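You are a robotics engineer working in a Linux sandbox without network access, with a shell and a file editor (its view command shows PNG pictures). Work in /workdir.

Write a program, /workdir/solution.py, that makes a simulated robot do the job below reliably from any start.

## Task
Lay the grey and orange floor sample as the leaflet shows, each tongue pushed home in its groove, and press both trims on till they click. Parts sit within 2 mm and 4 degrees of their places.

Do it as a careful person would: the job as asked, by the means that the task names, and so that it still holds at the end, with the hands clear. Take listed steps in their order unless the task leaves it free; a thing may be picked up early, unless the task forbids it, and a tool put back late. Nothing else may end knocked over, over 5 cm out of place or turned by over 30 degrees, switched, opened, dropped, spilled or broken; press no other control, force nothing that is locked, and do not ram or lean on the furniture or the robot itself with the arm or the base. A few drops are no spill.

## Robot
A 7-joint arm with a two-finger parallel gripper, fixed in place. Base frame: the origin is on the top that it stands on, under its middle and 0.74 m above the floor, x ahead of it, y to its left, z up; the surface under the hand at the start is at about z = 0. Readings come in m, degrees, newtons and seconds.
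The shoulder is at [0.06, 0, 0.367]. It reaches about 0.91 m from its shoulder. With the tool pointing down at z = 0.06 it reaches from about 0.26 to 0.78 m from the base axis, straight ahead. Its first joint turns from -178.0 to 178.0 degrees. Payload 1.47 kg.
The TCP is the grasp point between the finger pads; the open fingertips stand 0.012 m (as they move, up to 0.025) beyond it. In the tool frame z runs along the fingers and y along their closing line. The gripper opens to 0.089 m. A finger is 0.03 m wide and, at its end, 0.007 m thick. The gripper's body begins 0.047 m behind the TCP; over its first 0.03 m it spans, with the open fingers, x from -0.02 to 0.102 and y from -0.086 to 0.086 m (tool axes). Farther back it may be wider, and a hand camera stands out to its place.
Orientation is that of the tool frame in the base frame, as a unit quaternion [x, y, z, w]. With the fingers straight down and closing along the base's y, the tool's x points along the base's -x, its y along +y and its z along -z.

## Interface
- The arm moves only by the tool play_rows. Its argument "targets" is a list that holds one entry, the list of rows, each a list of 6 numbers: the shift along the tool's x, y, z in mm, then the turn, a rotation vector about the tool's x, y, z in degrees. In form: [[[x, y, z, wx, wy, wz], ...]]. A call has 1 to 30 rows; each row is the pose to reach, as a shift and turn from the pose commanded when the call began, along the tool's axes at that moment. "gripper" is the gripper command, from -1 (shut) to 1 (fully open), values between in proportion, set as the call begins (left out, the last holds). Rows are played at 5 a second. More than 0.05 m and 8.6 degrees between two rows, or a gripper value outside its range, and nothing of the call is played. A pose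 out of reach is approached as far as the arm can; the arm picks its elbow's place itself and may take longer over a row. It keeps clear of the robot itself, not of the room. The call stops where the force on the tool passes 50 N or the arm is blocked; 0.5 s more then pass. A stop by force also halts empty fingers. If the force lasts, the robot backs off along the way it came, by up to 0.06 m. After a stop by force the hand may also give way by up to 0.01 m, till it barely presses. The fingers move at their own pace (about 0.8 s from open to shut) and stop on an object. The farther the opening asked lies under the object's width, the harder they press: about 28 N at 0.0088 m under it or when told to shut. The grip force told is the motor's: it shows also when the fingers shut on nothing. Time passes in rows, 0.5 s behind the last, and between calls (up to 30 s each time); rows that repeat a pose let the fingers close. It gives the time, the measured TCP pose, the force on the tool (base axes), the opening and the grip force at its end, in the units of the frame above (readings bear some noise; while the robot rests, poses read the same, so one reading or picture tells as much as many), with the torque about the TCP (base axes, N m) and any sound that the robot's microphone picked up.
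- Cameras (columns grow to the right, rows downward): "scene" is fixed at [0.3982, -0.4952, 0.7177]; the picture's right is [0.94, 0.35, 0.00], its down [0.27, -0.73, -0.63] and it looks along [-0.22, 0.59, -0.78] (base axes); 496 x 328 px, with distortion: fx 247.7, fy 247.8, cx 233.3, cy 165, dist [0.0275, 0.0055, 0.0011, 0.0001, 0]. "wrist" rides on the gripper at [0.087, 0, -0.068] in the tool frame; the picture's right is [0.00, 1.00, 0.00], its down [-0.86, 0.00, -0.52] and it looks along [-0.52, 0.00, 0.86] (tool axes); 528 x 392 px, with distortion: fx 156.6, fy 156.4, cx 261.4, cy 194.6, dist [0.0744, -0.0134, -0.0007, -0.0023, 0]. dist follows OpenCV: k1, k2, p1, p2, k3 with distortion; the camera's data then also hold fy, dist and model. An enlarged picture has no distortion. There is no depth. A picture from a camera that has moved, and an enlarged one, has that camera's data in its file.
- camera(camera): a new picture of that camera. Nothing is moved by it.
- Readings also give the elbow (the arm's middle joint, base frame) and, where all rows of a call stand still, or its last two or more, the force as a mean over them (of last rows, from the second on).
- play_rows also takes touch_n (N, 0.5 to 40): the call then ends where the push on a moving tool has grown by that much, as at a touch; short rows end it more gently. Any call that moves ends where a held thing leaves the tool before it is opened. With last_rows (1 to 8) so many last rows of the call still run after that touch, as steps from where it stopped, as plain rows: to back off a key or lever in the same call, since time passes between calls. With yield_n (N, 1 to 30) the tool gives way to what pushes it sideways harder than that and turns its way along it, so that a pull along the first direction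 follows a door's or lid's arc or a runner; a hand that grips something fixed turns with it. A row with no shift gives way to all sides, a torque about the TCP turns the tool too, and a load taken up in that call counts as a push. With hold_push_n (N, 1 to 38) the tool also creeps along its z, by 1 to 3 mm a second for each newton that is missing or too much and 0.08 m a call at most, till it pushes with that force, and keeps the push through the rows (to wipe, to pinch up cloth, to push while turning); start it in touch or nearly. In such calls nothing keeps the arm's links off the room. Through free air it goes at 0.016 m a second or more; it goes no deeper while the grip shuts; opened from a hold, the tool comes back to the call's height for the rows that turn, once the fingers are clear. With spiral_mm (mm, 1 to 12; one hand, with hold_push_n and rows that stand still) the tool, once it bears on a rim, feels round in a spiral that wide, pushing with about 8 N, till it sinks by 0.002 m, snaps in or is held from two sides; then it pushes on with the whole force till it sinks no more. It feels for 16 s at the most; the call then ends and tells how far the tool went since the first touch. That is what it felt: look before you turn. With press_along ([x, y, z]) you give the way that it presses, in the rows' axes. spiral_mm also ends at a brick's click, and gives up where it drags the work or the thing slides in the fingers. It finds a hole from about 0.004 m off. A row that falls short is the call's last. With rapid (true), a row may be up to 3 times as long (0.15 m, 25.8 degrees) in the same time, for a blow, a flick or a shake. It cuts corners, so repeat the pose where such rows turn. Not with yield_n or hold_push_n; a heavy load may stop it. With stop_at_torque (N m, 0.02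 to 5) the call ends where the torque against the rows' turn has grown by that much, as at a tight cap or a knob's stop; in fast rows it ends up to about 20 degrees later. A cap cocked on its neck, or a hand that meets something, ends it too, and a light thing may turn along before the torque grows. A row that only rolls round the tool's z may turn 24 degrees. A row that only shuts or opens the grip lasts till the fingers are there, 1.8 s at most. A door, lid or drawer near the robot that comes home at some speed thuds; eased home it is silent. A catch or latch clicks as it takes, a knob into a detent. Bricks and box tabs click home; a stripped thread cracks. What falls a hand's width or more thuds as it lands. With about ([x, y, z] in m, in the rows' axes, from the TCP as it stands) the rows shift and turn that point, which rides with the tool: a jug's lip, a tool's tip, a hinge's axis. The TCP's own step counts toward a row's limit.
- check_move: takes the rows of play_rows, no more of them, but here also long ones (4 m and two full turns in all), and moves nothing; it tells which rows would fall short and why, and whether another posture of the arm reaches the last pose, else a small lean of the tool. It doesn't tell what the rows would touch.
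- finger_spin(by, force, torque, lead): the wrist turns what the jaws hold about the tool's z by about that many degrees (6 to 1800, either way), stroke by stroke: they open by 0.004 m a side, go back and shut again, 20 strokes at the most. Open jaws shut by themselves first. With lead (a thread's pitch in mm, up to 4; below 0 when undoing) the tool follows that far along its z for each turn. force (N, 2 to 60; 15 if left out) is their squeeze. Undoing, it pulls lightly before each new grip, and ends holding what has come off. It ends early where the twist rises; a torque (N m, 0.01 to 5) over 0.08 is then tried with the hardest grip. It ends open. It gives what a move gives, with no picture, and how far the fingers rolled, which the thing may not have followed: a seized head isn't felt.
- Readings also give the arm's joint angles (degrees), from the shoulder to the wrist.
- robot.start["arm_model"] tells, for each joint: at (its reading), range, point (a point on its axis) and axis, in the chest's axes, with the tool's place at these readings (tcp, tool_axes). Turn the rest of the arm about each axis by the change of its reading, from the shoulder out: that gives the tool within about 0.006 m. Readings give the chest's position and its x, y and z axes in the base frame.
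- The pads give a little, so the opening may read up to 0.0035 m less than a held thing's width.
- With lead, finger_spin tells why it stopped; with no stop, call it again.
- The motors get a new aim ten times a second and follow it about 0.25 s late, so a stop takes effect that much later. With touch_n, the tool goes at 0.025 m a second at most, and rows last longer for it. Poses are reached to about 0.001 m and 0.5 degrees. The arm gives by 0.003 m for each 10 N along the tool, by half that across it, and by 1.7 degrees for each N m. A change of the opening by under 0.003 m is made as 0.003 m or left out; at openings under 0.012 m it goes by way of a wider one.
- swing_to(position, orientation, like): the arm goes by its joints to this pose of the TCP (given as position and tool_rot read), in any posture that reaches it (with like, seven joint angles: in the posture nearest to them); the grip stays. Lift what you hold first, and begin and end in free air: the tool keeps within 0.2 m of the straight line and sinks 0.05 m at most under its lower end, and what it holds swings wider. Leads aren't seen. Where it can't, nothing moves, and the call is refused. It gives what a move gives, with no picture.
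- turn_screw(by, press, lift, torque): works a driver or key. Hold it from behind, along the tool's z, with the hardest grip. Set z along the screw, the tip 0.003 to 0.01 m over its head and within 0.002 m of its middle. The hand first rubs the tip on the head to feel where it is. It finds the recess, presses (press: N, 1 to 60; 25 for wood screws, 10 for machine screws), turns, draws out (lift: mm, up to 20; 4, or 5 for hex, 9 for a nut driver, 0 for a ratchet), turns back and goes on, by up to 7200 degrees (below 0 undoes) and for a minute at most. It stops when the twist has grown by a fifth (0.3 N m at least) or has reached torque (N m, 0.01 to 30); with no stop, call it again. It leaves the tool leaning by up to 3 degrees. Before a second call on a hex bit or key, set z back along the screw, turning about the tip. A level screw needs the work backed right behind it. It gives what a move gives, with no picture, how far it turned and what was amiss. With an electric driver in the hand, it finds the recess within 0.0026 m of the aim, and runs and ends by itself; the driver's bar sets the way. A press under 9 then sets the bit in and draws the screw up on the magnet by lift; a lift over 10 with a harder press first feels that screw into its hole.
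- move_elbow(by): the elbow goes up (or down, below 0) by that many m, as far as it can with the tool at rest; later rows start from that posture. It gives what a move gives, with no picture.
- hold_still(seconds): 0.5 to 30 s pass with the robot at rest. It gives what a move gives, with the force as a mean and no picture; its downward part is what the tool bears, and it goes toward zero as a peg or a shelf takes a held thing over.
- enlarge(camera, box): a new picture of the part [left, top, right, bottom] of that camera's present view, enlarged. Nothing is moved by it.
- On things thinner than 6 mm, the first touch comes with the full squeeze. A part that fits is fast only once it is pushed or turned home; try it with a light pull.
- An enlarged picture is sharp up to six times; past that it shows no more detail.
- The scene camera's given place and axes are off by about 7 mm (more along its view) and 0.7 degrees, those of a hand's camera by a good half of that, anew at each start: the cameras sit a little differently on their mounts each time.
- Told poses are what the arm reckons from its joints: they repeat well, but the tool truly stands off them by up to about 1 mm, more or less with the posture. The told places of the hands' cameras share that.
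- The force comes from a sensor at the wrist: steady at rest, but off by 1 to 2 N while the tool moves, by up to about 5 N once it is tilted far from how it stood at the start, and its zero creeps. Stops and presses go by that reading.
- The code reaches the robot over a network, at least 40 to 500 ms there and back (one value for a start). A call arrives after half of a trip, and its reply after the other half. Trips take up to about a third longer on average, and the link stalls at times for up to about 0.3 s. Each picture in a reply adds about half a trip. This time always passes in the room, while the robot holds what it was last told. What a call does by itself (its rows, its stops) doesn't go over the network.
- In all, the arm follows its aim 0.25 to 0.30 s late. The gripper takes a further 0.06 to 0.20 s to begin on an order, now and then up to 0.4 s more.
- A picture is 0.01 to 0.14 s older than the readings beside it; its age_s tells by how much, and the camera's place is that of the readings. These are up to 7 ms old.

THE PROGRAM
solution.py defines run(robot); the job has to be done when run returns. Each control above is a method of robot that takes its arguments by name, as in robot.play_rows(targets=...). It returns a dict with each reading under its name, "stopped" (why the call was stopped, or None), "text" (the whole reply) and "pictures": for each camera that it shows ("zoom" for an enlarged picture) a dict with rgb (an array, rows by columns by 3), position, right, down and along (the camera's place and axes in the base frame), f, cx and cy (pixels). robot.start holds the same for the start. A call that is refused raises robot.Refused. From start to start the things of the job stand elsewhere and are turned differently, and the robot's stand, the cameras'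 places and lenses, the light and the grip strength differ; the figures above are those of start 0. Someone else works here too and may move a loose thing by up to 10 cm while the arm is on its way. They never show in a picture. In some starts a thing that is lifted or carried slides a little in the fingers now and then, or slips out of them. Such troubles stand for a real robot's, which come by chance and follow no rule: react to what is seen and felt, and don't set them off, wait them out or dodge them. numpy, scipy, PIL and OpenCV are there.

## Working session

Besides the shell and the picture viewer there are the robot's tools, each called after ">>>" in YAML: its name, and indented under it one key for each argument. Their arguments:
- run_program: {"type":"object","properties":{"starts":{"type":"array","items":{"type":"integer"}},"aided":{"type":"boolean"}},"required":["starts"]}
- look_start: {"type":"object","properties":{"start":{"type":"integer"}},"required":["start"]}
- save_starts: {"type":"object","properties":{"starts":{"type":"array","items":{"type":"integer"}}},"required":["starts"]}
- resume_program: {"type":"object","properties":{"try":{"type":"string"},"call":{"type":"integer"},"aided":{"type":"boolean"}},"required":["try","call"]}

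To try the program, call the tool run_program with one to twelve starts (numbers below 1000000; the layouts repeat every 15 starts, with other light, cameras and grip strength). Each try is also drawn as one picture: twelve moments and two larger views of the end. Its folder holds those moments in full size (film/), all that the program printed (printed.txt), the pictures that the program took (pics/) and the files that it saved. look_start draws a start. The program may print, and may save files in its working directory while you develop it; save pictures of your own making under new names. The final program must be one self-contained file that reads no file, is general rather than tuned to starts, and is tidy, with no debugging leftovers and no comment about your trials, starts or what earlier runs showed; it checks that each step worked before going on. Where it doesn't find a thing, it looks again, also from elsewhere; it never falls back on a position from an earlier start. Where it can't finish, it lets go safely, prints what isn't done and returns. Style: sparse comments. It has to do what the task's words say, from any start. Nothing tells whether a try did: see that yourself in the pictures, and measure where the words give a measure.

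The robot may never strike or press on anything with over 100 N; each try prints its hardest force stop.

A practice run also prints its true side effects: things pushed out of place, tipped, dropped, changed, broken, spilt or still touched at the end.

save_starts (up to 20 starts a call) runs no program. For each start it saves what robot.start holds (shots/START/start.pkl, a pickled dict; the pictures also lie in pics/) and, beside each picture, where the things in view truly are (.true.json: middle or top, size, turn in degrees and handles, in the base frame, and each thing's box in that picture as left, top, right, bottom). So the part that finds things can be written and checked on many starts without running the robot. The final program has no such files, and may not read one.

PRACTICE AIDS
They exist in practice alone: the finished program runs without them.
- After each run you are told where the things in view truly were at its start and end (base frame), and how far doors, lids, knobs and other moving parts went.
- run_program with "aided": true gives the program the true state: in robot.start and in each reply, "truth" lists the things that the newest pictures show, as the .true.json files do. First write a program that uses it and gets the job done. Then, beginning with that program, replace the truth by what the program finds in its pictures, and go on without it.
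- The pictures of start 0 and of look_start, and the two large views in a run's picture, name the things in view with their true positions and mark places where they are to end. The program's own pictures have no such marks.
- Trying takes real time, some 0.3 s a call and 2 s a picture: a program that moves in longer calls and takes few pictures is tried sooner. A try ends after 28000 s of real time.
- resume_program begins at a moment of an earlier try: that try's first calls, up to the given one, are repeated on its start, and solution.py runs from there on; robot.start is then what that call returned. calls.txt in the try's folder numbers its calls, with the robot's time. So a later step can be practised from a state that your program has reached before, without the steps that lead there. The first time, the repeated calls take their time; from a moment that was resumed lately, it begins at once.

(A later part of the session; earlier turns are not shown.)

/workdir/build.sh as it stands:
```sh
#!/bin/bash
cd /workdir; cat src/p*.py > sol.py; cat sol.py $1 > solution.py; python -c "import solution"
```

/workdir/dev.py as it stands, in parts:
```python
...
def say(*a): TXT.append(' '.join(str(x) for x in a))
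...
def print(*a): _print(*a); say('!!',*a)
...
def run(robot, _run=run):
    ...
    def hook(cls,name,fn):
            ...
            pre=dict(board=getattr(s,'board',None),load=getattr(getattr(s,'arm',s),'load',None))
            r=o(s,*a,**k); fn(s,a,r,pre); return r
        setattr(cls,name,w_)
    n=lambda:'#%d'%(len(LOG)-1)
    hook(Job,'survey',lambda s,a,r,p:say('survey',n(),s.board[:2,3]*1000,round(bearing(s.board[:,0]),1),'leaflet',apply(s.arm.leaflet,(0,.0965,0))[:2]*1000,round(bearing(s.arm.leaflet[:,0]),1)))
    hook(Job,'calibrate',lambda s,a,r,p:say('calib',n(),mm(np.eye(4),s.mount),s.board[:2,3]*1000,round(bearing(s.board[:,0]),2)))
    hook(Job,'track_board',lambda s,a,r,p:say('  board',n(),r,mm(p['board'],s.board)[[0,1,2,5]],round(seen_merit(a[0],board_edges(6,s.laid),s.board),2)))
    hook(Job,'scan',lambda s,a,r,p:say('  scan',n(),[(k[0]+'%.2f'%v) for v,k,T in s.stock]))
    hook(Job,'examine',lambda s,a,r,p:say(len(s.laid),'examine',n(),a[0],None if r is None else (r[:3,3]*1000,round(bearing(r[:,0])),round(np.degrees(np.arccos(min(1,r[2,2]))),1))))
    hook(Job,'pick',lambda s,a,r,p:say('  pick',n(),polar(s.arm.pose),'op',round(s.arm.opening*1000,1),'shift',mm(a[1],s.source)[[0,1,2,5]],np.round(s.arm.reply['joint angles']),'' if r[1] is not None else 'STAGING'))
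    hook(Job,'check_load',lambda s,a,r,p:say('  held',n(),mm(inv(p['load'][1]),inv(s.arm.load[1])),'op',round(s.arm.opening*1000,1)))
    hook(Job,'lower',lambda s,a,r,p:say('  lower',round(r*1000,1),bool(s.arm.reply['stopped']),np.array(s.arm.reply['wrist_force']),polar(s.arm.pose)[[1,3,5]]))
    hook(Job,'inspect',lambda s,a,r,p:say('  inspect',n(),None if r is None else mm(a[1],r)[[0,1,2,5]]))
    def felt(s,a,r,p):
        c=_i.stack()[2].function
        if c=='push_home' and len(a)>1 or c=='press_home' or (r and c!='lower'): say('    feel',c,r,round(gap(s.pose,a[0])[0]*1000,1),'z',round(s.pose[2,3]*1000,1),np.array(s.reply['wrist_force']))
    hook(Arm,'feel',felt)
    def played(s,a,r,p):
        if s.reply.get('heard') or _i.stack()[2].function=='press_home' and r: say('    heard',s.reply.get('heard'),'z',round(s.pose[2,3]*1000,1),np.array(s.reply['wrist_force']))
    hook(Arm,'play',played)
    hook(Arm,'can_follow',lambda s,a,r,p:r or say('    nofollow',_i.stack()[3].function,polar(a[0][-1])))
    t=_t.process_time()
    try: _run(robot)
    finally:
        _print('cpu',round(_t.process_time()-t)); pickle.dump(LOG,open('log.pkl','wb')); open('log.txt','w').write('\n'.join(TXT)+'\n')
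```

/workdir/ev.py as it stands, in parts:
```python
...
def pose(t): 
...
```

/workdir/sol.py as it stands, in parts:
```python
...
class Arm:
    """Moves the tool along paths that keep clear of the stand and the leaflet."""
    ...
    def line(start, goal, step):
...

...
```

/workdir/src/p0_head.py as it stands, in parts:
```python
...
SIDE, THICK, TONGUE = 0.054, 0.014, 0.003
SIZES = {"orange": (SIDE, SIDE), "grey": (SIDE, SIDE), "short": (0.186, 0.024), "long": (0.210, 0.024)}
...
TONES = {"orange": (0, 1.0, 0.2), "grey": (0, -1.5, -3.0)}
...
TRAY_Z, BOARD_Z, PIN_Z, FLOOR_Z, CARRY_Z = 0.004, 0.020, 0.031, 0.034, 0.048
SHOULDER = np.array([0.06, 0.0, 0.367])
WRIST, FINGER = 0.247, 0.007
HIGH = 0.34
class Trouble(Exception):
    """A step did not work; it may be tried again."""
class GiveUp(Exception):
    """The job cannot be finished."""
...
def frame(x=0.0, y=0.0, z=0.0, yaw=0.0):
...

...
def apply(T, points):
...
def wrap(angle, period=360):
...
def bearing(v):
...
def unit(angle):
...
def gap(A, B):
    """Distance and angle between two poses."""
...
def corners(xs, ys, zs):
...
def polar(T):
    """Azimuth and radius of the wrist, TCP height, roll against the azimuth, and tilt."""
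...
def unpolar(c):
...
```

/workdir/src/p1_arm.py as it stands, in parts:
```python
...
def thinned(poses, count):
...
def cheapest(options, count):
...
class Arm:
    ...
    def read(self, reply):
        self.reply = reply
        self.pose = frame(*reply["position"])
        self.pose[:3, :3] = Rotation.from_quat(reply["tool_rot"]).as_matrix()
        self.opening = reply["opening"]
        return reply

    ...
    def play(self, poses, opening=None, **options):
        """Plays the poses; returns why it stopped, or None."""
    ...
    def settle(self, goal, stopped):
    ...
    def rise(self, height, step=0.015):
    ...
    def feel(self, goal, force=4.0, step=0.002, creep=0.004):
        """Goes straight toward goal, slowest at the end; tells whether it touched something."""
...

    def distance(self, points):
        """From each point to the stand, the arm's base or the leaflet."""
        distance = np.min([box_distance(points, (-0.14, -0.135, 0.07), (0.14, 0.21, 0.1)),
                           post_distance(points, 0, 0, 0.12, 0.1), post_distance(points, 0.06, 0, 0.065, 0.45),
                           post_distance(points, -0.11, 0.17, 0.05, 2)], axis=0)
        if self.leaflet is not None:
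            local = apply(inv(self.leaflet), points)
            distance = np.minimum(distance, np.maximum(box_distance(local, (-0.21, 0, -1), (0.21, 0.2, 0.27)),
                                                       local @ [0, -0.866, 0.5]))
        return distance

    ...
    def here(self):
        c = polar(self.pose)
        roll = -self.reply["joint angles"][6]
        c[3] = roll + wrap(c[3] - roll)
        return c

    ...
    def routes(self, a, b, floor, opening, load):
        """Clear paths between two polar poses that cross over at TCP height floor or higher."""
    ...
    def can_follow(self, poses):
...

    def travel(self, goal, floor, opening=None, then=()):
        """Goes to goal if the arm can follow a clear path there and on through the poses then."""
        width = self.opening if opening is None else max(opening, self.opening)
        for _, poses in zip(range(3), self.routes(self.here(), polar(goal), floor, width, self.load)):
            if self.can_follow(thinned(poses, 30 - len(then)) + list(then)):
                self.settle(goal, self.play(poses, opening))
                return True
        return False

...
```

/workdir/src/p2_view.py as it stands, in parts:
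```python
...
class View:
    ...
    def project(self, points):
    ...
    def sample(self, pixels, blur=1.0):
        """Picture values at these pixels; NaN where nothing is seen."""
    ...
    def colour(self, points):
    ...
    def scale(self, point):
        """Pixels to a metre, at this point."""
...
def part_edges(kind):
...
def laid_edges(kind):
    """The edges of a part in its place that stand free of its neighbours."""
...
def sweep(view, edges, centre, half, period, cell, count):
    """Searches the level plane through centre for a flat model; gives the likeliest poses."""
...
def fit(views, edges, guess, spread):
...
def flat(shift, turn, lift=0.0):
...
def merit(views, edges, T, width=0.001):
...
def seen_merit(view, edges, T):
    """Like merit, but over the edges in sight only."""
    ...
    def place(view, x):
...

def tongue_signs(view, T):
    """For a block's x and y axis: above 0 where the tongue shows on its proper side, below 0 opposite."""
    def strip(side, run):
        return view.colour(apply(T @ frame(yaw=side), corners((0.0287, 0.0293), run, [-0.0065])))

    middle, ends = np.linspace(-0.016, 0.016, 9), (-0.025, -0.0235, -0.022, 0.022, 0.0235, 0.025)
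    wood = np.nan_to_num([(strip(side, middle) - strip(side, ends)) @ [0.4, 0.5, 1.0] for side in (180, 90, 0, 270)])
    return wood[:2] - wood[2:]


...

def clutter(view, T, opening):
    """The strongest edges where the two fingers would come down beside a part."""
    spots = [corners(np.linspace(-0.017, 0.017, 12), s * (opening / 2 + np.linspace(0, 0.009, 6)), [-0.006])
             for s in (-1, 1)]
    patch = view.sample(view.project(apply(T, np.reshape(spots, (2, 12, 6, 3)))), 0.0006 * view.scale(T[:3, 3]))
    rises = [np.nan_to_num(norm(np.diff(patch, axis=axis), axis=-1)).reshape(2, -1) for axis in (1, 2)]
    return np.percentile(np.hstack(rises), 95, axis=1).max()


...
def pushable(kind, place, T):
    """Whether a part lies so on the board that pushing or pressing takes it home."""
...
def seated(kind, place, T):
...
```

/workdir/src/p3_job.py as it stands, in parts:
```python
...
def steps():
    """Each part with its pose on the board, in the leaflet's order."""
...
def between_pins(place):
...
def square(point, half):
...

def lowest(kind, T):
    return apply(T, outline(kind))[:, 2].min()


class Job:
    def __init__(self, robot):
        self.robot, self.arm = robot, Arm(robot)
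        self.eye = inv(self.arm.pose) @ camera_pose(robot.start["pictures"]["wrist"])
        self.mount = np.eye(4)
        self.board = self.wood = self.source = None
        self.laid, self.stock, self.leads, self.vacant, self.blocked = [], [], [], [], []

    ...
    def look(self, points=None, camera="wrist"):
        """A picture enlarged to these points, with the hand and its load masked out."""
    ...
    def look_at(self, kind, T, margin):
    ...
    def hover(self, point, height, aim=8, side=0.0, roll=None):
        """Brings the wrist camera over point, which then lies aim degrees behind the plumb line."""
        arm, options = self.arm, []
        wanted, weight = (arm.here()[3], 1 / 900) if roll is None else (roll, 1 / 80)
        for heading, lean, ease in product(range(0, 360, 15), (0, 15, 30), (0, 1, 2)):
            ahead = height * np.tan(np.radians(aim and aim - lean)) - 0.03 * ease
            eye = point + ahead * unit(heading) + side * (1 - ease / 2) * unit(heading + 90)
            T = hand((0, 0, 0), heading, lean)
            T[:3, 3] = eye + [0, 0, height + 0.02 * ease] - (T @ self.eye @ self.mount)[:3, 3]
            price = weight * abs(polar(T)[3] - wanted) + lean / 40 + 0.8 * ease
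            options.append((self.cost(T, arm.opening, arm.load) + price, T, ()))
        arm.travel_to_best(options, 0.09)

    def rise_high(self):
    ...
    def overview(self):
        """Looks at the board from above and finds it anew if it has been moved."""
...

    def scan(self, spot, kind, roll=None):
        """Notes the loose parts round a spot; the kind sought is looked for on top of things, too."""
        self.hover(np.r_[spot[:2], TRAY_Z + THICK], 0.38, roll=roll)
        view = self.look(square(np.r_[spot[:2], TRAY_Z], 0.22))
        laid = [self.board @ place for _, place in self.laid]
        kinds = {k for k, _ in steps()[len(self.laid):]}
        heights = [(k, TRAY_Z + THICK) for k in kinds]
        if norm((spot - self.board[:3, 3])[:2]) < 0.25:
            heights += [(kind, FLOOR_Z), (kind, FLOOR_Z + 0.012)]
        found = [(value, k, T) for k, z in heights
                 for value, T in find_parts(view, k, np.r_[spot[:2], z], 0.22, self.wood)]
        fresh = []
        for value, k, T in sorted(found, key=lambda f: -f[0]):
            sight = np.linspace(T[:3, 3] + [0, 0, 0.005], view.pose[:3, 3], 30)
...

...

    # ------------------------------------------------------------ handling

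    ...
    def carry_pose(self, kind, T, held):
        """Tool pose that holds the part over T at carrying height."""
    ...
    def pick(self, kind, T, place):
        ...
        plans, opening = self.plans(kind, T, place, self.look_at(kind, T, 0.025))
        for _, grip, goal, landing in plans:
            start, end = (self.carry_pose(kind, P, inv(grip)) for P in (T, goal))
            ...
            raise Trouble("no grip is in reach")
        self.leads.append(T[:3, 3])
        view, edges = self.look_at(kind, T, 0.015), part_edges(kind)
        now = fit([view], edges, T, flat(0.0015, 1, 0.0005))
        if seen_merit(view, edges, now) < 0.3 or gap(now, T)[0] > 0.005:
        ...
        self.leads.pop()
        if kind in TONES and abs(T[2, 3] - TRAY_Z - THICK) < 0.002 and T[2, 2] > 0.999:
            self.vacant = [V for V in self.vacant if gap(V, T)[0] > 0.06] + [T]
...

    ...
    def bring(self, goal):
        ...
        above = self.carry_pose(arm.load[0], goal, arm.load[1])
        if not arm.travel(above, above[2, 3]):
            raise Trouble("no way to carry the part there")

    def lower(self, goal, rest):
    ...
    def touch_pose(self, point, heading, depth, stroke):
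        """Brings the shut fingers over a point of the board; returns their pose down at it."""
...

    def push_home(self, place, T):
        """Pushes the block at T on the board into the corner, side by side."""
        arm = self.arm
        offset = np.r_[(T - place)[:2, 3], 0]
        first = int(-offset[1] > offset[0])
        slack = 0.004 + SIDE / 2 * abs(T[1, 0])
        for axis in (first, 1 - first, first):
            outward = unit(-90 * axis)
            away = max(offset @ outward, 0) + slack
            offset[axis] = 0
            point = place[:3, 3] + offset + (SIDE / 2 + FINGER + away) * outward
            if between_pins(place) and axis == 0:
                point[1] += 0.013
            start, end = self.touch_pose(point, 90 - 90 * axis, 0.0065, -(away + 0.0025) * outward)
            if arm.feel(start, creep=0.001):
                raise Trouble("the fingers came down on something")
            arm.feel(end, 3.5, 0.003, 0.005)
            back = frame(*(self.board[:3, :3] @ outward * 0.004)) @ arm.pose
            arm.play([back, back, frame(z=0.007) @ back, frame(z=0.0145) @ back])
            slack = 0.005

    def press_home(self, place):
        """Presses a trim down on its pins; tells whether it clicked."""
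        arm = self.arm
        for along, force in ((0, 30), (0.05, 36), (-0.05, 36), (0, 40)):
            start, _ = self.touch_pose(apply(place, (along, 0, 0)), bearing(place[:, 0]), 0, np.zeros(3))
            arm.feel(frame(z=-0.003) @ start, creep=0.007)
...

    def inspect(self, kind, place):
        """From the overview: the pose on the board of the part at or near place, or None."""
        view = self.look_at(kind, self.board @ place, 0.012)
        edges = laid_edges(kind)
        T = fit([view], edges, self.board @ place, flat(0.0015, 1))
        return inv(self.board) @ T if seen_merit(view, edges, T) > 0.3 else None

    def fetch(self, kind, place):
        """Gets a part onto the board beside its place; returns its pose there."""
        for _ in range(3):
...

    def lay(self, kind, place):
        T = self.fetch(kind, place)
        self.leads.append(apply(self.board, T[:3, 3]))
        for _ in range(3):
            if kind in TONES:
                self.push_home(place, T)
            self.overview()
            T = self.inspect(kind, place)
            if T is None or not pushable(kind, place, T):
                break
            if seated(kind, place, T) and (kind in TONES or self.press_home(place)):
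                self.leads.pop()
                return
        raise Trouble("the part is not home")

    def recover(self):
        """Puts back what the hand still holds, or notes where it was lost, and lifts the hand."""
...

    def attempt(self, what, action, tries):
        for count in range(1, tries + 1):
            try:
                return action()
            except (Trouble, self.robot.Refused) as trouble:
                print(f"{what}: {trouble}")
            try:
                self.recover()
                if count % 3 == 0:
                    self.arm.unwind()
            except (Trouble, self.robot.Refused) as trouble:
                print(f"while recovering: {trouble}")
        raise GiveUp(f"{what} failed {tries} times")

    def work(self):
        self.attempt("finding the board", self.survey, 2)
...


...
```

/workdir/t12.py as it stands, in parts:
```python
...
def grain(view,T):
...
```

```bash
cd /workdir; python - <<'E'
def sub(p,a,b):
    s=open(p).read(); assert s.count(a)==1,(p,a,s.count(a)); open(p,'w').write(s.replace(a,b))
def between(p,a,b,new):
    s=open(p).read(); i=s.index(a); j=s.index(b,i) if b else len(s); open(p,'w').write(s[:i]+new+s[j:])
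p='src/p1_arm.py'
sub(p,"""        if self.leaflet is not None:
            camera =""","""        radius, roll = polar(T)[[1, 3]]
        cost += max(0, abs(roll) - 70) / 100 * (0.3 + max(0, 0.42 - radius) / 0.15)
        if self.leaflet is not None:
            camera =""")
sub(p,"""        roll = -self.reply["joint angles"][6]
""","""        roll = -self.joints[6] - wrap(self.joints[4], 180)
""")
sub(p,"""        self.opening = reply["opening"]
""","""        self.opening, self.joints = reply["opening"], reply["joint angles"]
""")
between(p,"    def travel(self",None,'''    def travel(self, goal, floor, opening=None, then=(), checked=True):
        """Goes to goal if the arm can follow a clear path there and on through the poses then."""
        width = self.opening if opening is None else max(opening, self.opening)
        for _, poses in zip(range(3), self.routes(self.here(), polar(goal), floor, width, self.load)):
            if not checked:
                for i in range(0, len(poses), 3):
                    self.settle(poses[i:i + 3][-1], self.play(poses[i:i + 3], opening))
                return True
            if self.can_follow(thinned(poses, 30 - len(then)) + list(then)):
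                self.settle(goal, self.play(poses, opening))
                return True
        return False

    def travel_to_best(self, options, floor, opening=None):
        """Options are (cost, goal, later poses, ...); goes to the cheapest that works and returns it."""
        for stage in ("as it is", "unwound", "step by step"):
            if stage == "unwound" and (self.load or not self.unwind()):
                continue
            for option in cheapest(options, 10):
                if self.travel(option[1], floor, opening, option[2], stage != "step by step"):
                    return option
        raise Trouble("no way to reach the spot")

    def raise_elbow(self):
        self.read(self.robot.move_elbow(by=0.3))

    def unwind(self):
        """Puts the arm into its plain posture, high up where the upper arm stands upright."""
        for radius in (0.475, 0.4, 0.32):
            azimuth = self.here()[0]
            T = unpolar(np.r_[azimuth, radius, HIGH + 0.05, 0, 0, 0, 0])
            if self.travel(T, 0.1, checked=False):
                turn = Rotation.from_matrix(T[:3, :3]).as_quat().tolist()
                self.read(self.robot.swing_to(position=T[:3, 3].tolist(), orientation=turn,
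                                              like=[float(azimuth), 0, 0, 108, 0, 72, 0]))
                return True
        return False


''')
p='src/p0_head.py'
sub(p,'NAMES =','GRAIN = {"orange": 0.018, "grey": 0.03}\nNAMES =')
p='src/p2_view.py'
between(p,"def tongue_signs","def clutter",'''def grain(view, T):
    """Above 0 where a block's face is striped along its x axis, below 0 where across it."""
    run = np.linspace(-0.022, 0.022, 21)
    face = view.sample(view.project(apply(T, corners(run, run, [0]))), 0.001 * view.scale(T[:3, 3])).reshape(21, 21, 3)
    if not np.isfinite(face).all() or np.ptp(np.percentile(face[..., 1], (3, 97))) > 0.4:
        return 0.0
    along, across = (np.median(abs(profile[2:-2] - (profile[:-4] + profile[4:]) / 2))
                     for profile in (np.median(face[..., 0], axis=axis) for axis in (0, 1)))
    return along - across


def tongue_sign(view, T):
    """Above 0 where a block's tongues show on their proper sides, below 0 where opposite."""
    def strip(side, run):
        return view.colour(apply(T @ frame(yaw=side), corners((0.0287, 0.0293), run, [-0.0065])))

    middle, ends = np.linspace(-0.016, 0.016, 9), (-0.025, -0.0235, -0.022, 0.022, 0.0235, 0.025)
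    wood = np.nan_to_num([(strip(side, middle) - strip(side, ends)) @ [0.4, 0.5, 1.0] for side in (180, 90, 0, 270)])
    return np.clip(wood, -0.5, 0.5) @ [1, 1, -1, -1]


def likeness(view, kind, T, wood):
    """From 0 to 1, how well the face at T has a part's colour and grain; wood is the board's colour."""
    a, b = np.array(SIZES[kind]) / 2 - 0.005
    redness = (view.colour(apply(T, corners(np.linspace(-a, a, 9), (-b, 0, b), [0]))) - wood)[1]
    if not (redness > 0.2 if kind == "orange" else -0.6 < redness < -0.12):
        return 0.0
    return np.clip(grain(view, T) / GRAIN[kind], 0, 1) if kind in TONES else 1.0


def find_parts(view, kind, spot, half, heights, wood):
    """Merits and poses of the parts of a kind round a spot, best first."""
    edges, block, found = part_edges(kind), kind in TONES, []
    for z in heights:
        for T in sweep(view, edges, (*spot[:2], z), half, 90 if block else 180, 0.002, 10 if block and half > 0.05 else 2):
            T = fit([view], edges, T, flat(0.002, 2.5 if block else 1, 0.002))
            if block and grain(view, T) < 0:
                T = T @ frame(yaw=90)
            value = merit([view], edges, T, 0.0015) * likeness(view, kind, T, wood)
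            if value > (0.3 if block else 0.4):
                found.append((value, T))
    return sorted(found, key=lambda f: -f[0])


def lie(views, kind, T):
    """Refines a part's pose in full; one that lies all but level is taken to be so."""
    edges, block = part_edges(kind), kind in TONES
    for _ in views:
        T = fit(views, edges, T, [0.002, 0.002, 0.004, 8, 8 if block else 3, 1.5])
    level = fit(views, edges, frame(*T[:3, 3], bearing(T[:, 0])), flat(0.001, 1, 0.003))
    if T[2, 2] < np.cos(np.radians(3 if block else 1.5)) and merit(views, edges, T) > merit(views, edges, level) + 0.01:
        return T
    rests = np.array([0, TRAY_Z, BOARD_Z, FLOOR_Z]) + THICK
    rest = rests[(abs(rests - level[2, 3]) - [0, 0.001, 0, 0]).argmin()]
    if abs(rest - level[2, 3]) > 0.003:
        return level
    return fit(views, edges, frame(z=rest - level[2, 3]) @ level, flat(0.001, 0.5))


''')
p='src/p3_job.py'
sub(p,"""def lowest(kind, T):""","""def level_at(T, z):
    return abs(T[2, 3] - z) < 0.0005 and T[2, 2] > 0.9999


def lowest(kind, T):""")
sub(p,"""        arm.travel_to_best(options, 0.09)
""","""        if abs(arm.joints[2]) > 90 and not arm.load:
            arm.unwind()
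        arm.travel_to_best(options, 0.09)
        if abs(arm.joints[2]) < 90:
            arm.raise_elbow()
""")
between(p,"    def scan(self","    # ------------------------------------------------------------ handling",'''    def is_laid(self, kind, T, eye):
        """Whether what is seen at T from eye lines up with a part that is laid already."""
        point = T[:3, 3] + (eye - T[:3, 3]) * (FLOOR_Z - T[2, 3]) / (eye[2] - T[2, 3])
        return any(k == kind and norm(apply(self.board, place[:3, 3]) - point) < 0.009 and
                   abs(wrap(bearing(T[:, 0]) - bearing((self.board @ place)[:, 0]), 180)) < 6 for k, place in self.laid)

    def spot_parts(self, view, kind, spot, half, heights):
        eye = view.pose[:3, 3]
        return [(value, kind, T) for value, T in find_parts(view, kind, spot, half, heights, self.wood)
                if not self.is_laid(kind, T, eye) and self.arm.distance(np.linspace(T[:3, 3], eye, 40)).min() > 0]

    def scan(self, spot, kind, roll=None):
        """Notes the loose parts round a spot; the kind sought is looked for on top of things, too."""
        self.hover(np.r_[spot[:2], TRAY_Z + THICK], 0.38, roll=roll)
        view = self.look(square(np.r_[spot[:2], TRAY_Z], 0.22))
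        found, fresh = [], []
        for k in {k for k, _ in steps()[len(self.laid):]}:
            found += self.spot_parts(view, k, spot, 0.22, TOPS if k == kind else TOPS[:1])
        for entry in sorted(found, key=lambda f: -f[0]):
            if not any(overlap(entry, other) for other in fresh):
                fresh.append(entry)
        self.stock = fresh + [old for old in self.stock if not any(overlap(old, new) for new in fresh)]

    def examine(self, kind, guess):
        """The pose of a part near guess, from close above, or None. What lies oddly is seen from three sides."""
        block, edges = kind in TONES, part_edges(kind)
        height, roll = (0.19 if block else 0.26), (None, 40, -40, 100, -100)[self.failures % 5]
        self.hover(guess[:3, 3], height, 0 if block else 8, roll=roll)
        views = [self.look_at(kind, guess, 0.035)]
        found = self.spot_parts(views[0], kind, guess[:3, 3], 0.03, TOPS)
        if not found:
            return None
        T = lie(views, kind, max(found, key=lambda f: f[0])[2])
        if not level_at(T, TOPS[0]) or merit(views, edges, T) < 0.45 or (block and abs(tongue_sign(views[0], T)) < 0.3):
            for side in (0.07, -0.07):
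                self.hover(T[:3, 3], height, side=side)
                views.append(self.look_at(kind, T, 0.02))
                T = lie(views, kind, T)
        if merit(views, edges, T) < 0.35 or self.is_laid(kind, T, views[0].pose[:3, 3]):
            return None
        sign = np.mean([tongue_sign(view, T) for view in views]) if block else 1
        return T @ frame(yaw=180 * (sign < 0)) if abs(sign) > 0.05 else None

    def find(self, kind):
        """The pose of a loose part of this kind; what lies on the board comes first."""
        def rank(entry):
            value, _, T = entry
            on_board = abs(apply(inv(self.board), T[:3, 3])[:2]).max() < 0.14
            awkward = sum(gap(T, B)[0] < 0.02 for B in self.blocked)
            return value > 0.45, on_board, value if on_board else abs(norm((T[:3, 3] - SHOULDER)[:2]) - 0.45) - awkward

        row = bearing(self.arm.leaflet[:, 0]) + (0 if kind == "orange" else 180)
        around = [self.board[:3, 3] + 0.3 * unit(row + a) for a in (0, 180, 60, -60, 120, -120)]
        spots, misses = around[:2] + [self.board[:3, 3]] + around[2:], []
        for _ in range(30):
            known = [e for e in self.stock if e[1] == kind and sum(overlap(e, miss) for miss in misses) < 2]
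            if self.leads:
                self.scan(self.leads.pop(), kind)
            elif known:
                best = max(known, key=rank)
                self.stock = [entry for entry in self.stock if entry is not best]
                T = self.examine(kind, best[2])
                if T is not None:
                    return T
                if best[0] > 0.45 and not any(overlap(best, miss) for miss in misses):
                    self.leads.append(best[2][:3, 3])
                misses.append(best)
            elif spots:
                spot = spots.pop(0)
                if self.arm.distance(spot[None])[0] > 0.03 and norm((spot - SHOULDER)[:2]) < 0.8:
                    self.scan(spot, kind, (None, 60, -60)[self.failures % 3])
            else:
                break
        raise Trouble("none is to be seen")

''')
sub(p,"""def level_at(T, z):""","""def overlap(a, b):
    \"\"\"Whether two sightings (merit, kind, pose) are of the same thing.\"\"\"
    return a[1] == b[1] and norm((a[2] - b[2])[:2, 3]) < 0.03


def level_at(T, z):""")
sub(p,"""        self.laid, self.stock""","""        self.failures = 0
        self.laid, self.stock""")
between(p,"        for _, grip, goal, landing in plans:","        self.leads.append(T[:3, 3])",'''        options = []
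        for price, grip, goal, landing in plans:
            start, end = (self.carry_pose(kind, P, inv(grip)) for P in (T, goal))
            carry = next(arm.routes(polar(start), polar(end), end[2, 3], opening - 0.011, (kind, inv(grip))), None)
            if carry:
                then = [T @ grip, start] + thinned(carry, 12) + [goal @ grip]
                options.append((price, frame(z=0.035) @ T @ grip, then, grip, goal, landing))
''')
sub(p,"""        self.leads.append(T[:3, 3])
        view, edges""","""        self.leads.append(T[:3, 3])
        grip, goal, landing = arm.travel_to_best(options, 0.09, opening)[3:]
        view, edges""")
sub(p,"""abs(T[2, 3] - TRAY_Z - THICK) < 0.002 and T[2, 2] > 0.999:""","""abs(T[2, 3] - TOPS[0]) < 0.002 and T[2, 2] > 0.999:""")
sub(p,"""        if not arm.travel(above, above[2, 3]):
            raise Trouble("no way to carry the part there")
""","""        arm.travel_to_best([(0, above, ())], above[2, 3])
""")
between(p,"    def push_home","    def press_home",'''    def push_home(self, place, T):
        """Pushes the block at T on the board into the corner, side by side; tells whether it all went."""
        arm = self.arm
        offset = np.r_[(T - place)[:2, 3], 0]
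        first = int(-offset[1] > offset[0])
        slack = 0.004 + SIDE / 2 * abs(T[1, 0])
        for axis in (first, 1 - first, first):
            outward = unit(-90 * axis)
            away = max(offset @ outward, 0) + slack
            offset[axis] = 0
            point = place[:3, 3] + offset + (SIDE / 2 + FINGER + away) * outward
            if between_pins(place) and axis == 0:
                point[1] += 0.013
            start, end = self.touch_pose(point, 90 - 90 * axis, 0.0065, -(away + 0.0025) * outward)
            if arm.press(start, creep=0.001) > 0.002:
                arm.rise(0.012, 0.006)
                return False
            short = arm.press(end, 3.5, 0.003, 0.005)
            back = frame(*(self.board[:3, :3] @ outward * 0.004)) @ arm.pose
            arm.play([back, back, frame(z=0.007) @ back, frame(z=0.0145) @ back])
            if short > 0.0045:
                return False
            slack = 0.005
        return True

''')
between(p,"    def inspect","    def fetch",'''    def inspect(self, kind, place):
        """From the overview: the pose on the board of the part at or beside its place, or None."""
        view, edges = self.look_at(kind, self.board @ place, 0.03), laid_edges(kind)
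        guesses = [frame(x, -y) for x in (0, 0.009, 0.018) for y in (0, 0.009, 0.018)] if kind in TONES else [frame()]
        fits = [fit([view], edges, self.board @ guess @ place, flat(0.0025, 1.5)) for guess in guesses]
        values = [seen_merit(view, edges, T) * likeness(view, kind, T, self.wood) for T in fits]
        return inv(self.board) @ fits[np.argmax(values)] if max(values) > 0.3 else None

''')
between(p,"    def lay(self","    def recover",'''    def lay(self, kind, place):
        T = self.fetch(kind, place)
        self.leads.append(apply(self.board, T[:3, 3]))
        for _ in range(4):
            pushed = kind not in TONES or self.push_home(place, T)
            self.overview()
            T = self.inspect(kind, place)
            if T is None or not pushable(kind, place, T):
                break
            if pushed and seated(kind, place, T) and (kind in TONES or self.press_home(place)):
                self.leads.pop()
                return
        raise Trouble("the part is not home")

''')
between(p,"    def attempt","    def work",'''    def attempt(self, what, action, tries):
        for self.failures in range(tries):
            try:
                return action()
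            except (Trouble, self.robot.Refused) as trouble:
                print(f"{what}: {trouble}")
            try:
                self.recover()
                if self.failures % 3 == 2:
                    self.arm.unwind()
            except (Trouble, self.robot.Refused) as trouble:
                print(f"while recovering: {trouble}")
        raise GiveUp(f"{what} failed {tries} times")

''')
sub('src/p1_arm.py','''    def distance(self''','''    def press(self, goal, *args, **options):
        """Feels toward goal, again after each touch, till it gets no farther; returns what is left."""
        for _ in range(4):
            left = gap(self.pose, goal)[0]
            if not self.feel(goal, *args, **options) or gap(self.pose, goal)[0] > left - 0.0008:
                break
        return gap(self.pose, goal)[0]

    def distance(self''')
sub('src/p0_head.py','SHOULDER =','TOPS = (TRAY_Z + THICK, FLOOR_Z, FLOOR_Z + THICK)\nSHOULDER =')
p='dev.py'
between(p,"    def felt","    def played",'''    def felt(s,a,r,p):
        c=[f.function for f in _i.stack()[2:6] if f.function not in('press','w_')][0]
        if r and ('touch' not in s.reply['stopped'] or c not in('push_home','lower') or c=='push_home' and gap(s.pose,a[0])[0]>.004): say('    feel',c,round(gap(s.pose,a[0])[0]*1000,1),'z',round(s.pose[2,3]*1000,1),np.array(s.reply['wrist_force']),s.reply['stopped'][:90])
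    hook(Arm,'feel',felt)
    hook(Arm,'press',lambda s,a,r,p:len(a)>1 and say('    push',round(r*1000,1),round(norm(s.reply['wrist_force'][:2]),1)))
    hook(Arm,'unwind',lambda s,a,r,p:say('    unwind',r,np.round(s.joints)))
''')
sub(p,"""    hook(Arm,'can_follow',lambda s,a,r,p:r or say('    nofollow',_i.stack()[3].function,polar(a[0][-1])))""",
"""    cm=robot.check_move
    def check(**k):
        r=cm(**k)
        if r.get('would fall short'): say('    nofollow',[f.function for f in _i.stack()[2:9] if not f.function.startswith(('w_','travel','can'))][0],r['text'].split('(',1)[1].split(':')[1][:45])
        return r
    robot.check_move=check""")
sub(p,"round(np.degrees(np.arccos(min(1,r[2,2]))),1))))","float(round(np.degrees(np.arccos(min(1,r[2,2]))),1)))))")
E
./build.sh dev.py; cat > lg.sh <<'E'
#!/bin/bash
# compact log
sed 's/np.float64(\([-0-9.]*\))/\1/; s/array(//' runs/$1/log.txt | cut -c1-${2:-170} | uniq -c | sed 's/^ *1 //'
E
chmod +x lg.sh
```

```text
(no output)
```

>>> run_program:
  starts: [0,1,2]
  aided: true

```text
start 0: the program ran to its end; ended at 1058 s after 676 calls; force stops 0; side effects: none; picture: runs/018_start0/film.png
truly, at the start (base frame, m): sample board middle [0.398, 0.088, 0.017], turned 48.0 degrees; orange floor block middle [0.241, -0.097, 0.011], turned -135.0 degrees; orange floor block middle [0.168, -0.165, 0.011], turned -45.0 degrees; grey floor block middle [0.651, 0.314, 0.011], turned -135.0 degrees; grey floor block middle [0.58, 0.243, 0.011], turned -135.0 degrees; orange floor block middle [0.304, -0.165, 0.011], turned 135.0 degrees; orange floor block middle [0.299, -0.33, 0.011], turned 23.0 degrees; grey floor block middle [0.714, 0.25, 0.011], turned -45.0 degrees; grey floor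 block middle [0.646, 0.177, 0.011], turned -135.0 degrees; orange floor block middle [0.37, -0.231, 0.011], turned 135.0 degrees; long edge trim middle [0.728, 0.163, 0.011], turned -135.0 degrees; short edge trim middle [0.765, 0.126, 0.011], turned -45.0 degrees
truly, at the end (base frame, m): sample board middle [0.398, 0.088, 0.017], turned 48.0 degrees; orange floor block middle [0.334, 0.123, 0.027], turned 48.0 degrees; orange floor block middle [0.298, 0.083, 0.027], turned 48.0 degrees; grey floor block middle [0.338, 0.047, 0.027], turned 48.0 degrees; grey floor block middle [0.414, 0.051, 0.027], turned 48.0 degrees; orange floor block middle [0.374, 0.087, 0.027], turned 48.0 degrees; orange floor block middle [0.451, 0.092, 0.027], turned 48.0 degrees; grey floor block middle [0.37, 0.163, 0.027], turned 48.0 degrees; grey floor block middle [0.378, 0.011, 0.027], turned 48.0 degrees; orange floor block middle [0.41, 0.128, 0.027], turned 48.0 degrees; long edge trim middle [0.447, 0.025, 0.027], turned -132.0 degrees; short edge trim middle [0.43, 0.165, 0.027], turned -132.0 degrees; block tray middle [0.269, -0.198, 0.006], turned -135.0 degrees; floor sample leaflet middle [0.669, -0.183, 0.133], turned -135.0 degrees; trim tray middle [0.679, 0.212, 0.006], turned -135.0 degrees
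laying the short trim: none is to be seen
The floor sample is laid and both trims have clicked on.
cpu 78

start 1: the program ran to its end; ended at 860 s after 666 calls; force stops 0; side effects: none; picture: runs/018_start1/film.png
truly, at the start (base frame, m): sample board middle [0.276, 0.337, 0.017], turned -80.0 degrees; orange floor block middle [0.189, 0.102, 0.011], turned -90.0 degrees; orange floor block middle [0.185, 0.002, 0.011], turned 0.0 degrees; grey floor block middle [0.189, 0.682, 0.011], turned -90.0 degrees; grey floor block middle [0.189, 0.582, 0.011], turned -90.0 degrees; orange floor block middle [0.282, 0.098, 0.011], turned 180.0 degrees; orange floor block middle [0.35, 0.004, 0.011], turned -149.0 degrees; grey floor block middle [0.286, 0.708, 0.011], turned -32.0 degrees; grey floor block middle [0.282, 0.582, 0.011], turned -90.0 degrees; orange floor block middle [0.375, 0.098, 0.011], turned 180.0 degrees; long edge trim middle [0.35, 0.63, 0.011], turned -90.0 degrees; short edge trim middle [0.402, 0.63, 0.011], turned 0.0 degrees
truly, at the end (base frame, m): sample board middle [0.276, 0.337, 0.017], turned -80.0 degrees; orange floor block middle [0.343, 0.366, 0.027], turned -80.0 degrees; orange floor block middle [0.334, 0.419, 0.027], turned -80.0 degrees; grey floor block middle [0.281, 0.41, 0.027], turned -80.0 degrees; grey floor block middle [0.236, 0.348, 0.027], turned -80.0 degrees; orange floor block middle [0.29, 0.357, 0.027], turned -80.0 degrees; orange floor block middle [0.299, 0.303, 0.027], turned -80.0 degrees; grey floor block middle [0.352, 0.312, 0.027], turned -80.0 degrees; grey floor block middle [0.227, 0.401, 0.027], turned -80.0 degrees; orange floor block middle [0.245, 0.294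, 0.027], turned -80.0 degrees; long edge trim middle [0.196, 0.339, 0.027], turned -80.0 degrees; short edge trim middle [0.315, 0.264, 0.027], turned -81.0 degrees; floor sample leaflet middle [0.555, 0.356, 0.133], turned -91.0 degrees; block tray middle [0.28, 0.05, 0.006], turned -90.0 degrees; trim tray middle [0.28, 0.63, 0.006], turned -90.0 degrees
laying the long trim: stopped in row 8: the held thing left the tool; the commanded pose is now the measured one
The floor sample is laid and both trims have clicked on.
cpu 42

start 2: the program ran to its end; ended at 1443 s after 1116 calls; force stops 0; side effects: none; picture: runs/018_start2/film.png
truly, at the start (base frame, m): sample board middle [0.508, 0.01, 0.017], turned -133.0 degrees; orange floor block middle [0.276, -0.061, 0.011], turned -135.0 degrees; orange floor block middle [0.242, -0.188, 0.011], turned 94.0 degrees; grey floor block middle [0.686, 0.349, 0.011], turned -135.0 degrees; grey floor block middle [0.615, 0.278, 0.011], turned -135.0 degrees; orange floor block middle [0.339, -0.13, 0.011], turned 135.0 degrees; orange floor block middle [0.294, -0.264, 0.011], turned -28.0 degrees; grey floor block middle [0.774, 0.307, 0.011], turned -67.0 degrees; grey floor block middle [0.681, 0.212, 0.011], turned -135.0 degrees; orange floor block middle [0.405, -0.195, 0.011], turned 135.0 degrees; long edge trim middle [0.764, 0.198, 0.011], turned -135.0 degrees; short edge trim middle [0.8, 0.162, 0.011], turned -45.0 degrees
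truly, at the end (base frame, m): sample board middle [0.508, 0.01, 0.017], turned -133.0 degrees; orange floor block middle [0.609, 0.014, 0.027], turned -133.0 degrees; orange floor block middle [0.572, -0.026, 0.027], turned -133.0 degrees; grey floor block middle [0.569, 0.051, 0.027], turned -133.0 degrees; grey floor block middle [0.493, 0.048, 0.027], turned -133.0 degrees; orange floor block middle [0.532, 0.011, 0.027], turned -133.0 degrees; orange floor block middle [0.495, -0.028, 0.027], turned -133.0 degrees; grey floor block middle [0.535, -0.065, 0.027], turned -133.0 degrees; grey floor block middle [0.53, 0.088, 0.027], turned -133.0 degrees; orange floor block middle [0.456, 0.009, 0.027], turned -133.0 degrees; long edge trim middle [0.764, 0.198, 0.011], turned -135.0 degrees; short edge trim middle [0.474, -0.065, 0.027], turned -133.0 degrees; floor sample leaflet middle [0.688, -0.156, 0.133], turned -135.0 degrees
laying the long trim: the arm fell short of its goal
laying the long trim: the arm fell short of its goal
laying the long trim: the arm fell short of its goal
while recovering: the arm fell short of its goal
laying the long trim: the arm fell short of its goal
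laying the long trim: the arm fell short of its goal
laying the long trim: the arm fell short of its goal
while recovering: the arm fell short of its goal
laying the long trim: the arm fell short of its goal
laying the long trim: the arm fell short of its goal
laying the long trim: the arm fell short of its goal
while recovering: the arm fell short of its goal
Stopped: laying the long trim failed 9 times. Not done: long trim.
cpu 61
```

```bash
cd /workdir; ./lg.sh 018_start2 | sed -n '/^9 examine/,$p' | head -90;  ./lg.sh 018_start0 | sed -n '/^8 examine/,$p' | grep -v "push\|scan" | head -50; ./lg.sh 018_start1 | sed -n '/^10 examine/,$p' | head -50
```

```text
9 examine #83 short ([800.95, 161.48,  18.  ]), 45, 0.0)
  pick #85 [ 7.5   0.67  0.09 37.88 -0.13 24.85 -0.03] op 23.9 shift [-0.1  -0.2  -0.51 -0.02] [ -6.  68.  26.  64. -13.  32. -35.] 
  held #86 [-0.63  0.03  0.04  0.15  0.21 -0.25] op 23.9
  board #87 True [-0.28 -0.03  0.2   0.03] 0.52
  lower 27.2 False [ 0.1  0.5 -0.9] [  0.34 -44.26  25.59]
  board #88 True [-0.06  0.17 -0.18 -0.03] 0.61
  inspect #89 [ 0.32 -1.14  0.    0.13]
    nofollow touch_pose  joint 7 at its end (1 is at the shoulder); s
      2     nofollow touch_pose  joint 6, 7 at its end (1 is at the shoulder)
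    feel press_home 5.2 z 59.7 [0.3 0.1 0.6] stopped in row 8: the force on the tool changed by as much as was asked; the commanded pos
    heard snap z 58.7 [-0.8  0.1  1.4]
    nofollow hover  the arm is stretched; short by 0.008 m and 2
    nofollow hover  joint 7 at its end (1 is at the shoulder); s
    nofollow hover  the arm is stretched; short by 0.029 m and 0
    nofollow hover  the arm is stretched; short by 0.022 m and 7
      2     nofollow hover  joint 5, 7 at its end (1 is at the shoulder)
    nofollow hover  the arm is stretched; short by 0.018 m and 6
      2     nofollow hover  joint 5, 7 at its end (1 is at the shoulder)
    nofollow hover  the arm is stretched; short by 0.028 m and 6
    nofollow hover  the arm is stretched; short by 0.009 m and 0
    nofollow hover  the arm is stretched; short by 0.014 m and 0
    nofollow hover  the arm is stretched; short by 0.018 m and 7
      2     nofollow hover  joint 5, 7 at its end (1 is at the shoulder)
    nofollow hover  the arm is stretched; short by 0.018 m and 7
      2     nofollow hover  joint 5, 7 at its end (1 is at the shoulder)
    nofollow hover  the arm is stretched; short by 0.008 m and 2
    nofollow hover  the arm is stretched; short by 0.015 m and 0
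    nofollow hover  the arm is stretched; short by 0.019 m and 0
    nofollow hover  the arm is stretched; short by 0.023 m and 4
    nofollow hover  the arm is stretched; short by 0.009 m and 0
    nofollow hover  the arm is stretched; short by 0.013 m and 0
    nofollow hover  the arm is stretched; short by 0.023 m and 5
    nofollow hover  the arm is stretched; short by 0.029 m and 0
    nofollow hover  the arm is stretched; short by 0.028 m and 0
    nofollow hover  the arm is stretched; short by 0.005 m and 1
      2     nofollow hover  the arm is stretched; short by 0.026 m and 0
!! laying the long trim: the arm fell short of its goal
    nofollow hover  the arm is stretched; short by 0.024 m and 3
    nofollow hover  joint 5, 7 at its end (1 is at the shoulder)
    nofollow hover  the arm is stretched; short by 0.016 m and 0
    nofollow hover  joint 6 at its end (1 is at the shoulder); s
    nofollow hover  joint 5, 7 at its end (1 is at the shoulder)
    nofollow hover  the arm is stretched; short by 0.019 m and 0
    nofollow hover  joint 7 at its end (1 is at the shoulder); s
    nofollow hover  joint 5, 7 at its end (1 is at the shoulder)
    nofollow hover  the arm is stretched; short by 0.02 m and 0.
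      3     nofollow hover  joint 5, 7 at its end (1 is at the shoulder)
10 examine #90 long None
10 examine #91 long None
    nofollow hover  joint 6 at its end (1 is at the shoulder); s
    nofollow hover  the arm is stretched; short by 0.006 m and 0
    nofollow hover  the arm is stretched; short by 0.009 m and 0
    nofollow hover  the arm is stretched; short by 0.019 m and 2
    nofollow hover  joint 6 at its end (1 is at the shoulder); s
    nofollow hover  the arm is stretched; short by 0.018 m and 0
  scan #92 ['l0.78', 'o0.43']
    nofollow hover  the arm is stretched; short by 0.013 m and 1
    nofollow hover  the arm is stretched; short by 0.01 m and 0.
    nofollow hover  the arm is stretched; short by 0.016 m and 0
    nofollow hover  the arm is stretched; short by 0.012 m and 2
    nofollow hover  the arm is stretched; short by 0.007 m and 0
    nofollow hover  joint 7 at its end (1 is at the shoulder); s
    nofollow hover  joint 6 at its end (1 is at the shoulder); s
    nofollow hover  the arm is stretched; short by 0.016 m and 0
      2     nofollow hover  joint 6 at its end (1 is at the shoulder); s
      2     nofollow hover  the arm is stretched; short by 0.027 m and 0
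    nofollow hover  the arm is stretched; short by 0.011 m and 2
      2     nofollow hover  joint 5, 7 at its end (1 is at the shoulder)
    nofollow hover  the arm is stretched; short by 0.02 m and 2.
      2     nofollow hover  the arm is stretched; short by 0.029 m and 0
    nofollow hover  joint 7 at its end (1 is at the shoulder); s
    nofollow hover  the arm is stretched; short by 0.008 m and 0
    nofollow hover  the arm is stretched; short by 0.007 m and 0
    nofollow hover  the arm is stretched; short by 0.01 m and 3.
      2     nofollow hover  joint 5, 7 at its end (1 is at the shoulder)
    nofollow hover  the arm is stretched; short by 0.018 m and 3
    nofollow hover  the arm is stretched; short by 0.009 m and 0
    nofollow hover  the arm is stretched; short by 0.014 m and 0
10 examine #93 long ([764.2 , 197.91,  18.  ]), 45, 0.0)
    nofollow pick  the arm is stretched; short by 0.003 m and 0
    nofollow pick  the arm is stretched; short by 0.034 m and 0
    nofollow pick  the arm is stretched; short by 0.01 m and 0.
    nofollow pick  the arm is stretched; short by 0.007 m and 1
    nofollow pick  the arm is stretched; short by 0.06 m and 0.
    nofollow pick  the arm is stretched; short by 0.034 m and 0
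    nofollow pick  the arm is stretched; short by 0.022 m and 1
    nofollow pick  the arm is stretched; short by 0.005 m and 0
    nofollow pick  the arm is stretched; short by 0.008 m and 0
    nofollow pick  the arm is stretched; short by 0.003 m and 0
    nofollow pick  the arm is stretched; short by 0.034 m and 0
8 examine #70 orange ([ 301.38, -330.94,   18.  ]), 23, 0.0)
    feel pick 4.0 z 30.5 [1.  1.  1.6] stopped in row 10: the force on the tool changed by as much as was asked; the commanded po
  pick #72 [-54.12   0.41   0.08  76.96  -0.25   0.07  -0.  ] op 54.0 shift [ 0.08  0.75 -0.91  0.01] [-24.  23. -26. 140.  28.  21. -97.] 
  held #73 [-0.15  1.94 -0.82  0.36  0.63 -0.24] op 54.0
  board #74 True [ 1.37  0.74 -0.19  0.16] 0.62
    feel lower 10.7 z 59.2 [ 1.3 -0.6  0.2] stopped in row 8: the force on the tool changed by as much as was asked; the commanded pos
  lower 27.6 True [ 1.3 -0.6  0.2] [ 0.42 34.03  0.49]
  held #75 [-0.65  0.03  0.12  0.05  0.03 -0.04] op 54.0
  board #76 True [ 0.15 -0.14 -0.18 -0.02] 0.63
    feel lower 10.9 z 59.3 [0.9 0.2 0.2] stopped in row 8: the force on the tool changed by as much as was asked; the commanded pos
  lower 27.7 True [0.9 0.2 0.2] [ 0.42 34.05  0.96]
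  held #77 [ 0.25  0.24 -0.26  0.16  0.03  0.05] op 54.0
  board #78 True [-0.17 -0.21 -0.22  0.03] 0.64
    feel lower 2.4 z 51.1 [1.5 0.1 0.9] stopped in row 16: the force on the tool changed by as much as was asked; the commanded po
  lower 19.3 True [1.5 0.1 0.9] [ 0.42 34.21  0.54]
  board #79 True [-1.4  -0.18 -0.03 -0.1 ] 0.53
  inspect #80 [ 0.69 -0.17  0.    0.43]
!! laying the short trim: none is to be seen
9 examine #87 short ([765.4 , 126.84,  18.  ]), 45, 0.0)
  pick #89 [ 7.94  0.68  0.08 37.6   0.36 10.11  0.03] op 23.9 shift [-0.21  0.18 -0.64  0.02] [ 15.  64. -11.  62.  21.  48. -48.] 
  held #90 [ 1.1   0.31  0.61  0.08 -0.08 -0.14] op 23.9
  board #91 True [ 0.05 -0.61  0.23  0.05] 0.47
  lower 27.4 False [ 1.6  0.1 -1. ] [  0.39 -70.98   9.65]
  board #92 True [ 0.39 -0.02  0.21  0.1 ] 0.52
  inspect #93 [ 0.04 -0.56  0.   -0.24]
    feel press_home 5.0 z 59.4 [1.5 0.  0.6] stopped in row 6: the force on the tool changed by as much as was asked; the commanded pos
    heard snap z 58.4 [ 0.6 -0.6  1.9]
10 examine #94 long ([729.03, 163.26,  18.  ]), 45, 0.0)
  pick #96 [13.75  0.69  0.08 31.27  0.19 -0.17 -0.  ] op 23.9 shift [-0.09  0.94 -0.65 -0.07] [ 17.  63.  -5.  61.   6.  57. -34.] 
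  held #97 [-0.35  0.59 -1.15 -0.02  1.02  0.04] op 23.9
  board #98 True [-0.67  1.01 -0.32 -0.06] 0.62
  lower 26.7 False [ 1.4  1.  -1. ] [ 0.39 44.81  0.57]
  board #99 True [ 0.67 -0.17  0.08  0.03] 0.55
  inspect #100 [-0.03 -1.09  0.    0.1 ]
    feel press_home 5.3 z 59.4 [2.1 0.  0.3] stopped in row 7: the force on the tool changed by as much as was asked; the commanded pos
    heard snap z 58.2 [ 0.2 -0.2  2.4]
  board #101 True [-0.33 -0.09 -0.02 -0.03] 0.55
!! The floor sample is laid and both trims have clicked on.
10 examine #86 long ([350.37, 630.44,  18.  ]), 90, 0.0)
  pick #88 [65.36  0.69  0.08 24.64 -0.08 -0.24  0.  ] op 24.0 shift [-0.62 -0.48 -1.09 -0.03] [ 66.  64.  -2.  58.   2.  58. -26.] 
!! laying the long trim: stopped in row 8: the held thing left the tool; the commanded pose is now the measured one
  scan #89 ['l0.75']
10 examine #92 long ([278.79, 504.72,  38.5 ]), 98, 11.9)
  pick #94 [ 69.53   0.6    0.1   28.2   -0.55 -12.33   0.06] op 24.0 shift [-0.57  0.26 -0.45 -0.01] [ 73.  41.  -5.  96.  -4.  54. -26.] 
  held #95 [-0.81 -0.44 -0.26  0.05 -0.3  -0.11] op 24.0
  board #96 True [ 0.33 -0.05  0.12  0.02] 0.44
  lower 26.7 False [ 0.1  0.1 -1. ] [ 0.37 31.35 -0.56]
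  board #97 True [-0.31 -0.11 -0.06 -0.08] 0.6
  inspect #98 [-0.5  -1.07  0.    0.03]
    feel press_home 5.3 z 59.6 [-0.3 -0.1  0.4] stopped in row 6: the force on the tool changed by as much as was asked; the commanded pos
    heard snap z 58.2 [-0.4 -0.8  1.5]
  board #99 True [ 0.02  0.05 -0.23 -0.01] 0.61
!! The floor sample is laid and both trims have clicked on.
```

```bash
cd /workdir; python - <<'E'
import pickle
L=pickle.load(open('runs/018_start2/log.pkl','rb')); print(len(L))
E
grep -n enlarge runs/018_start2/calls.txt | sed -n '89,92p'; grep -n "move_elbow" runs/018_start2/calls.txt | tail -8
cat > exp1.py <<'E'


def run(robot):
    np.set_printoptions(precision=2,suppress=True,linewidth=200)
    arm=Arm(robot); arm.read(robot.hold_still(seconds=.5))
    show=lambda t:print(t,arm.here(), arm.joints,arm.reply['elbow'],arm.reply['clock'])
    show('start')
    def swing(T,like):
        try:
            arm.read(robot.swing_to(position=T[:3,3].tolist(),orientation=Rotation.from_matrix(T[:3,:3]).as_quat().tolist(),like=like)); show('swung'); print(arm.reply['text'][:200]); return True
        except robot.Refused as e: print('refused',e)
    arm.play(arm.line(arm.pose,frame(z=.39-arm.pose[2,3])@arm.pose,.03)); show('up')
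    az=float(arm.here()[0])
    for r,z,lean in ((.475,.39,0),(.4,.39,0),(.4,.45,30)):
        if swing(unpolar(np.r_[az,r,z,0,0,lean,0]),[az,0,0,108,0,72-lean,0]) and abs(arm.joints[4])<60: break
E
./build.sh exp1.py
```

```text
101
610:610 1055.2 s enlarge
611:611 1056.0 s enlarge
680:680 1121.8 s enlarge
686:686 1136.3 s enlarge
679:679 1121.3 s move_elbow
685:685 1135.9 s move_elbow
697:697 1152.6 s move_elbow
729:729 1178.1 s move_elbow
823:823 1243.0 s move_elbow
852:852 1267.2 s move_elbow
979:979 1351.9 s move_elbow
1011:1011 1377.0 s move_elbow
```

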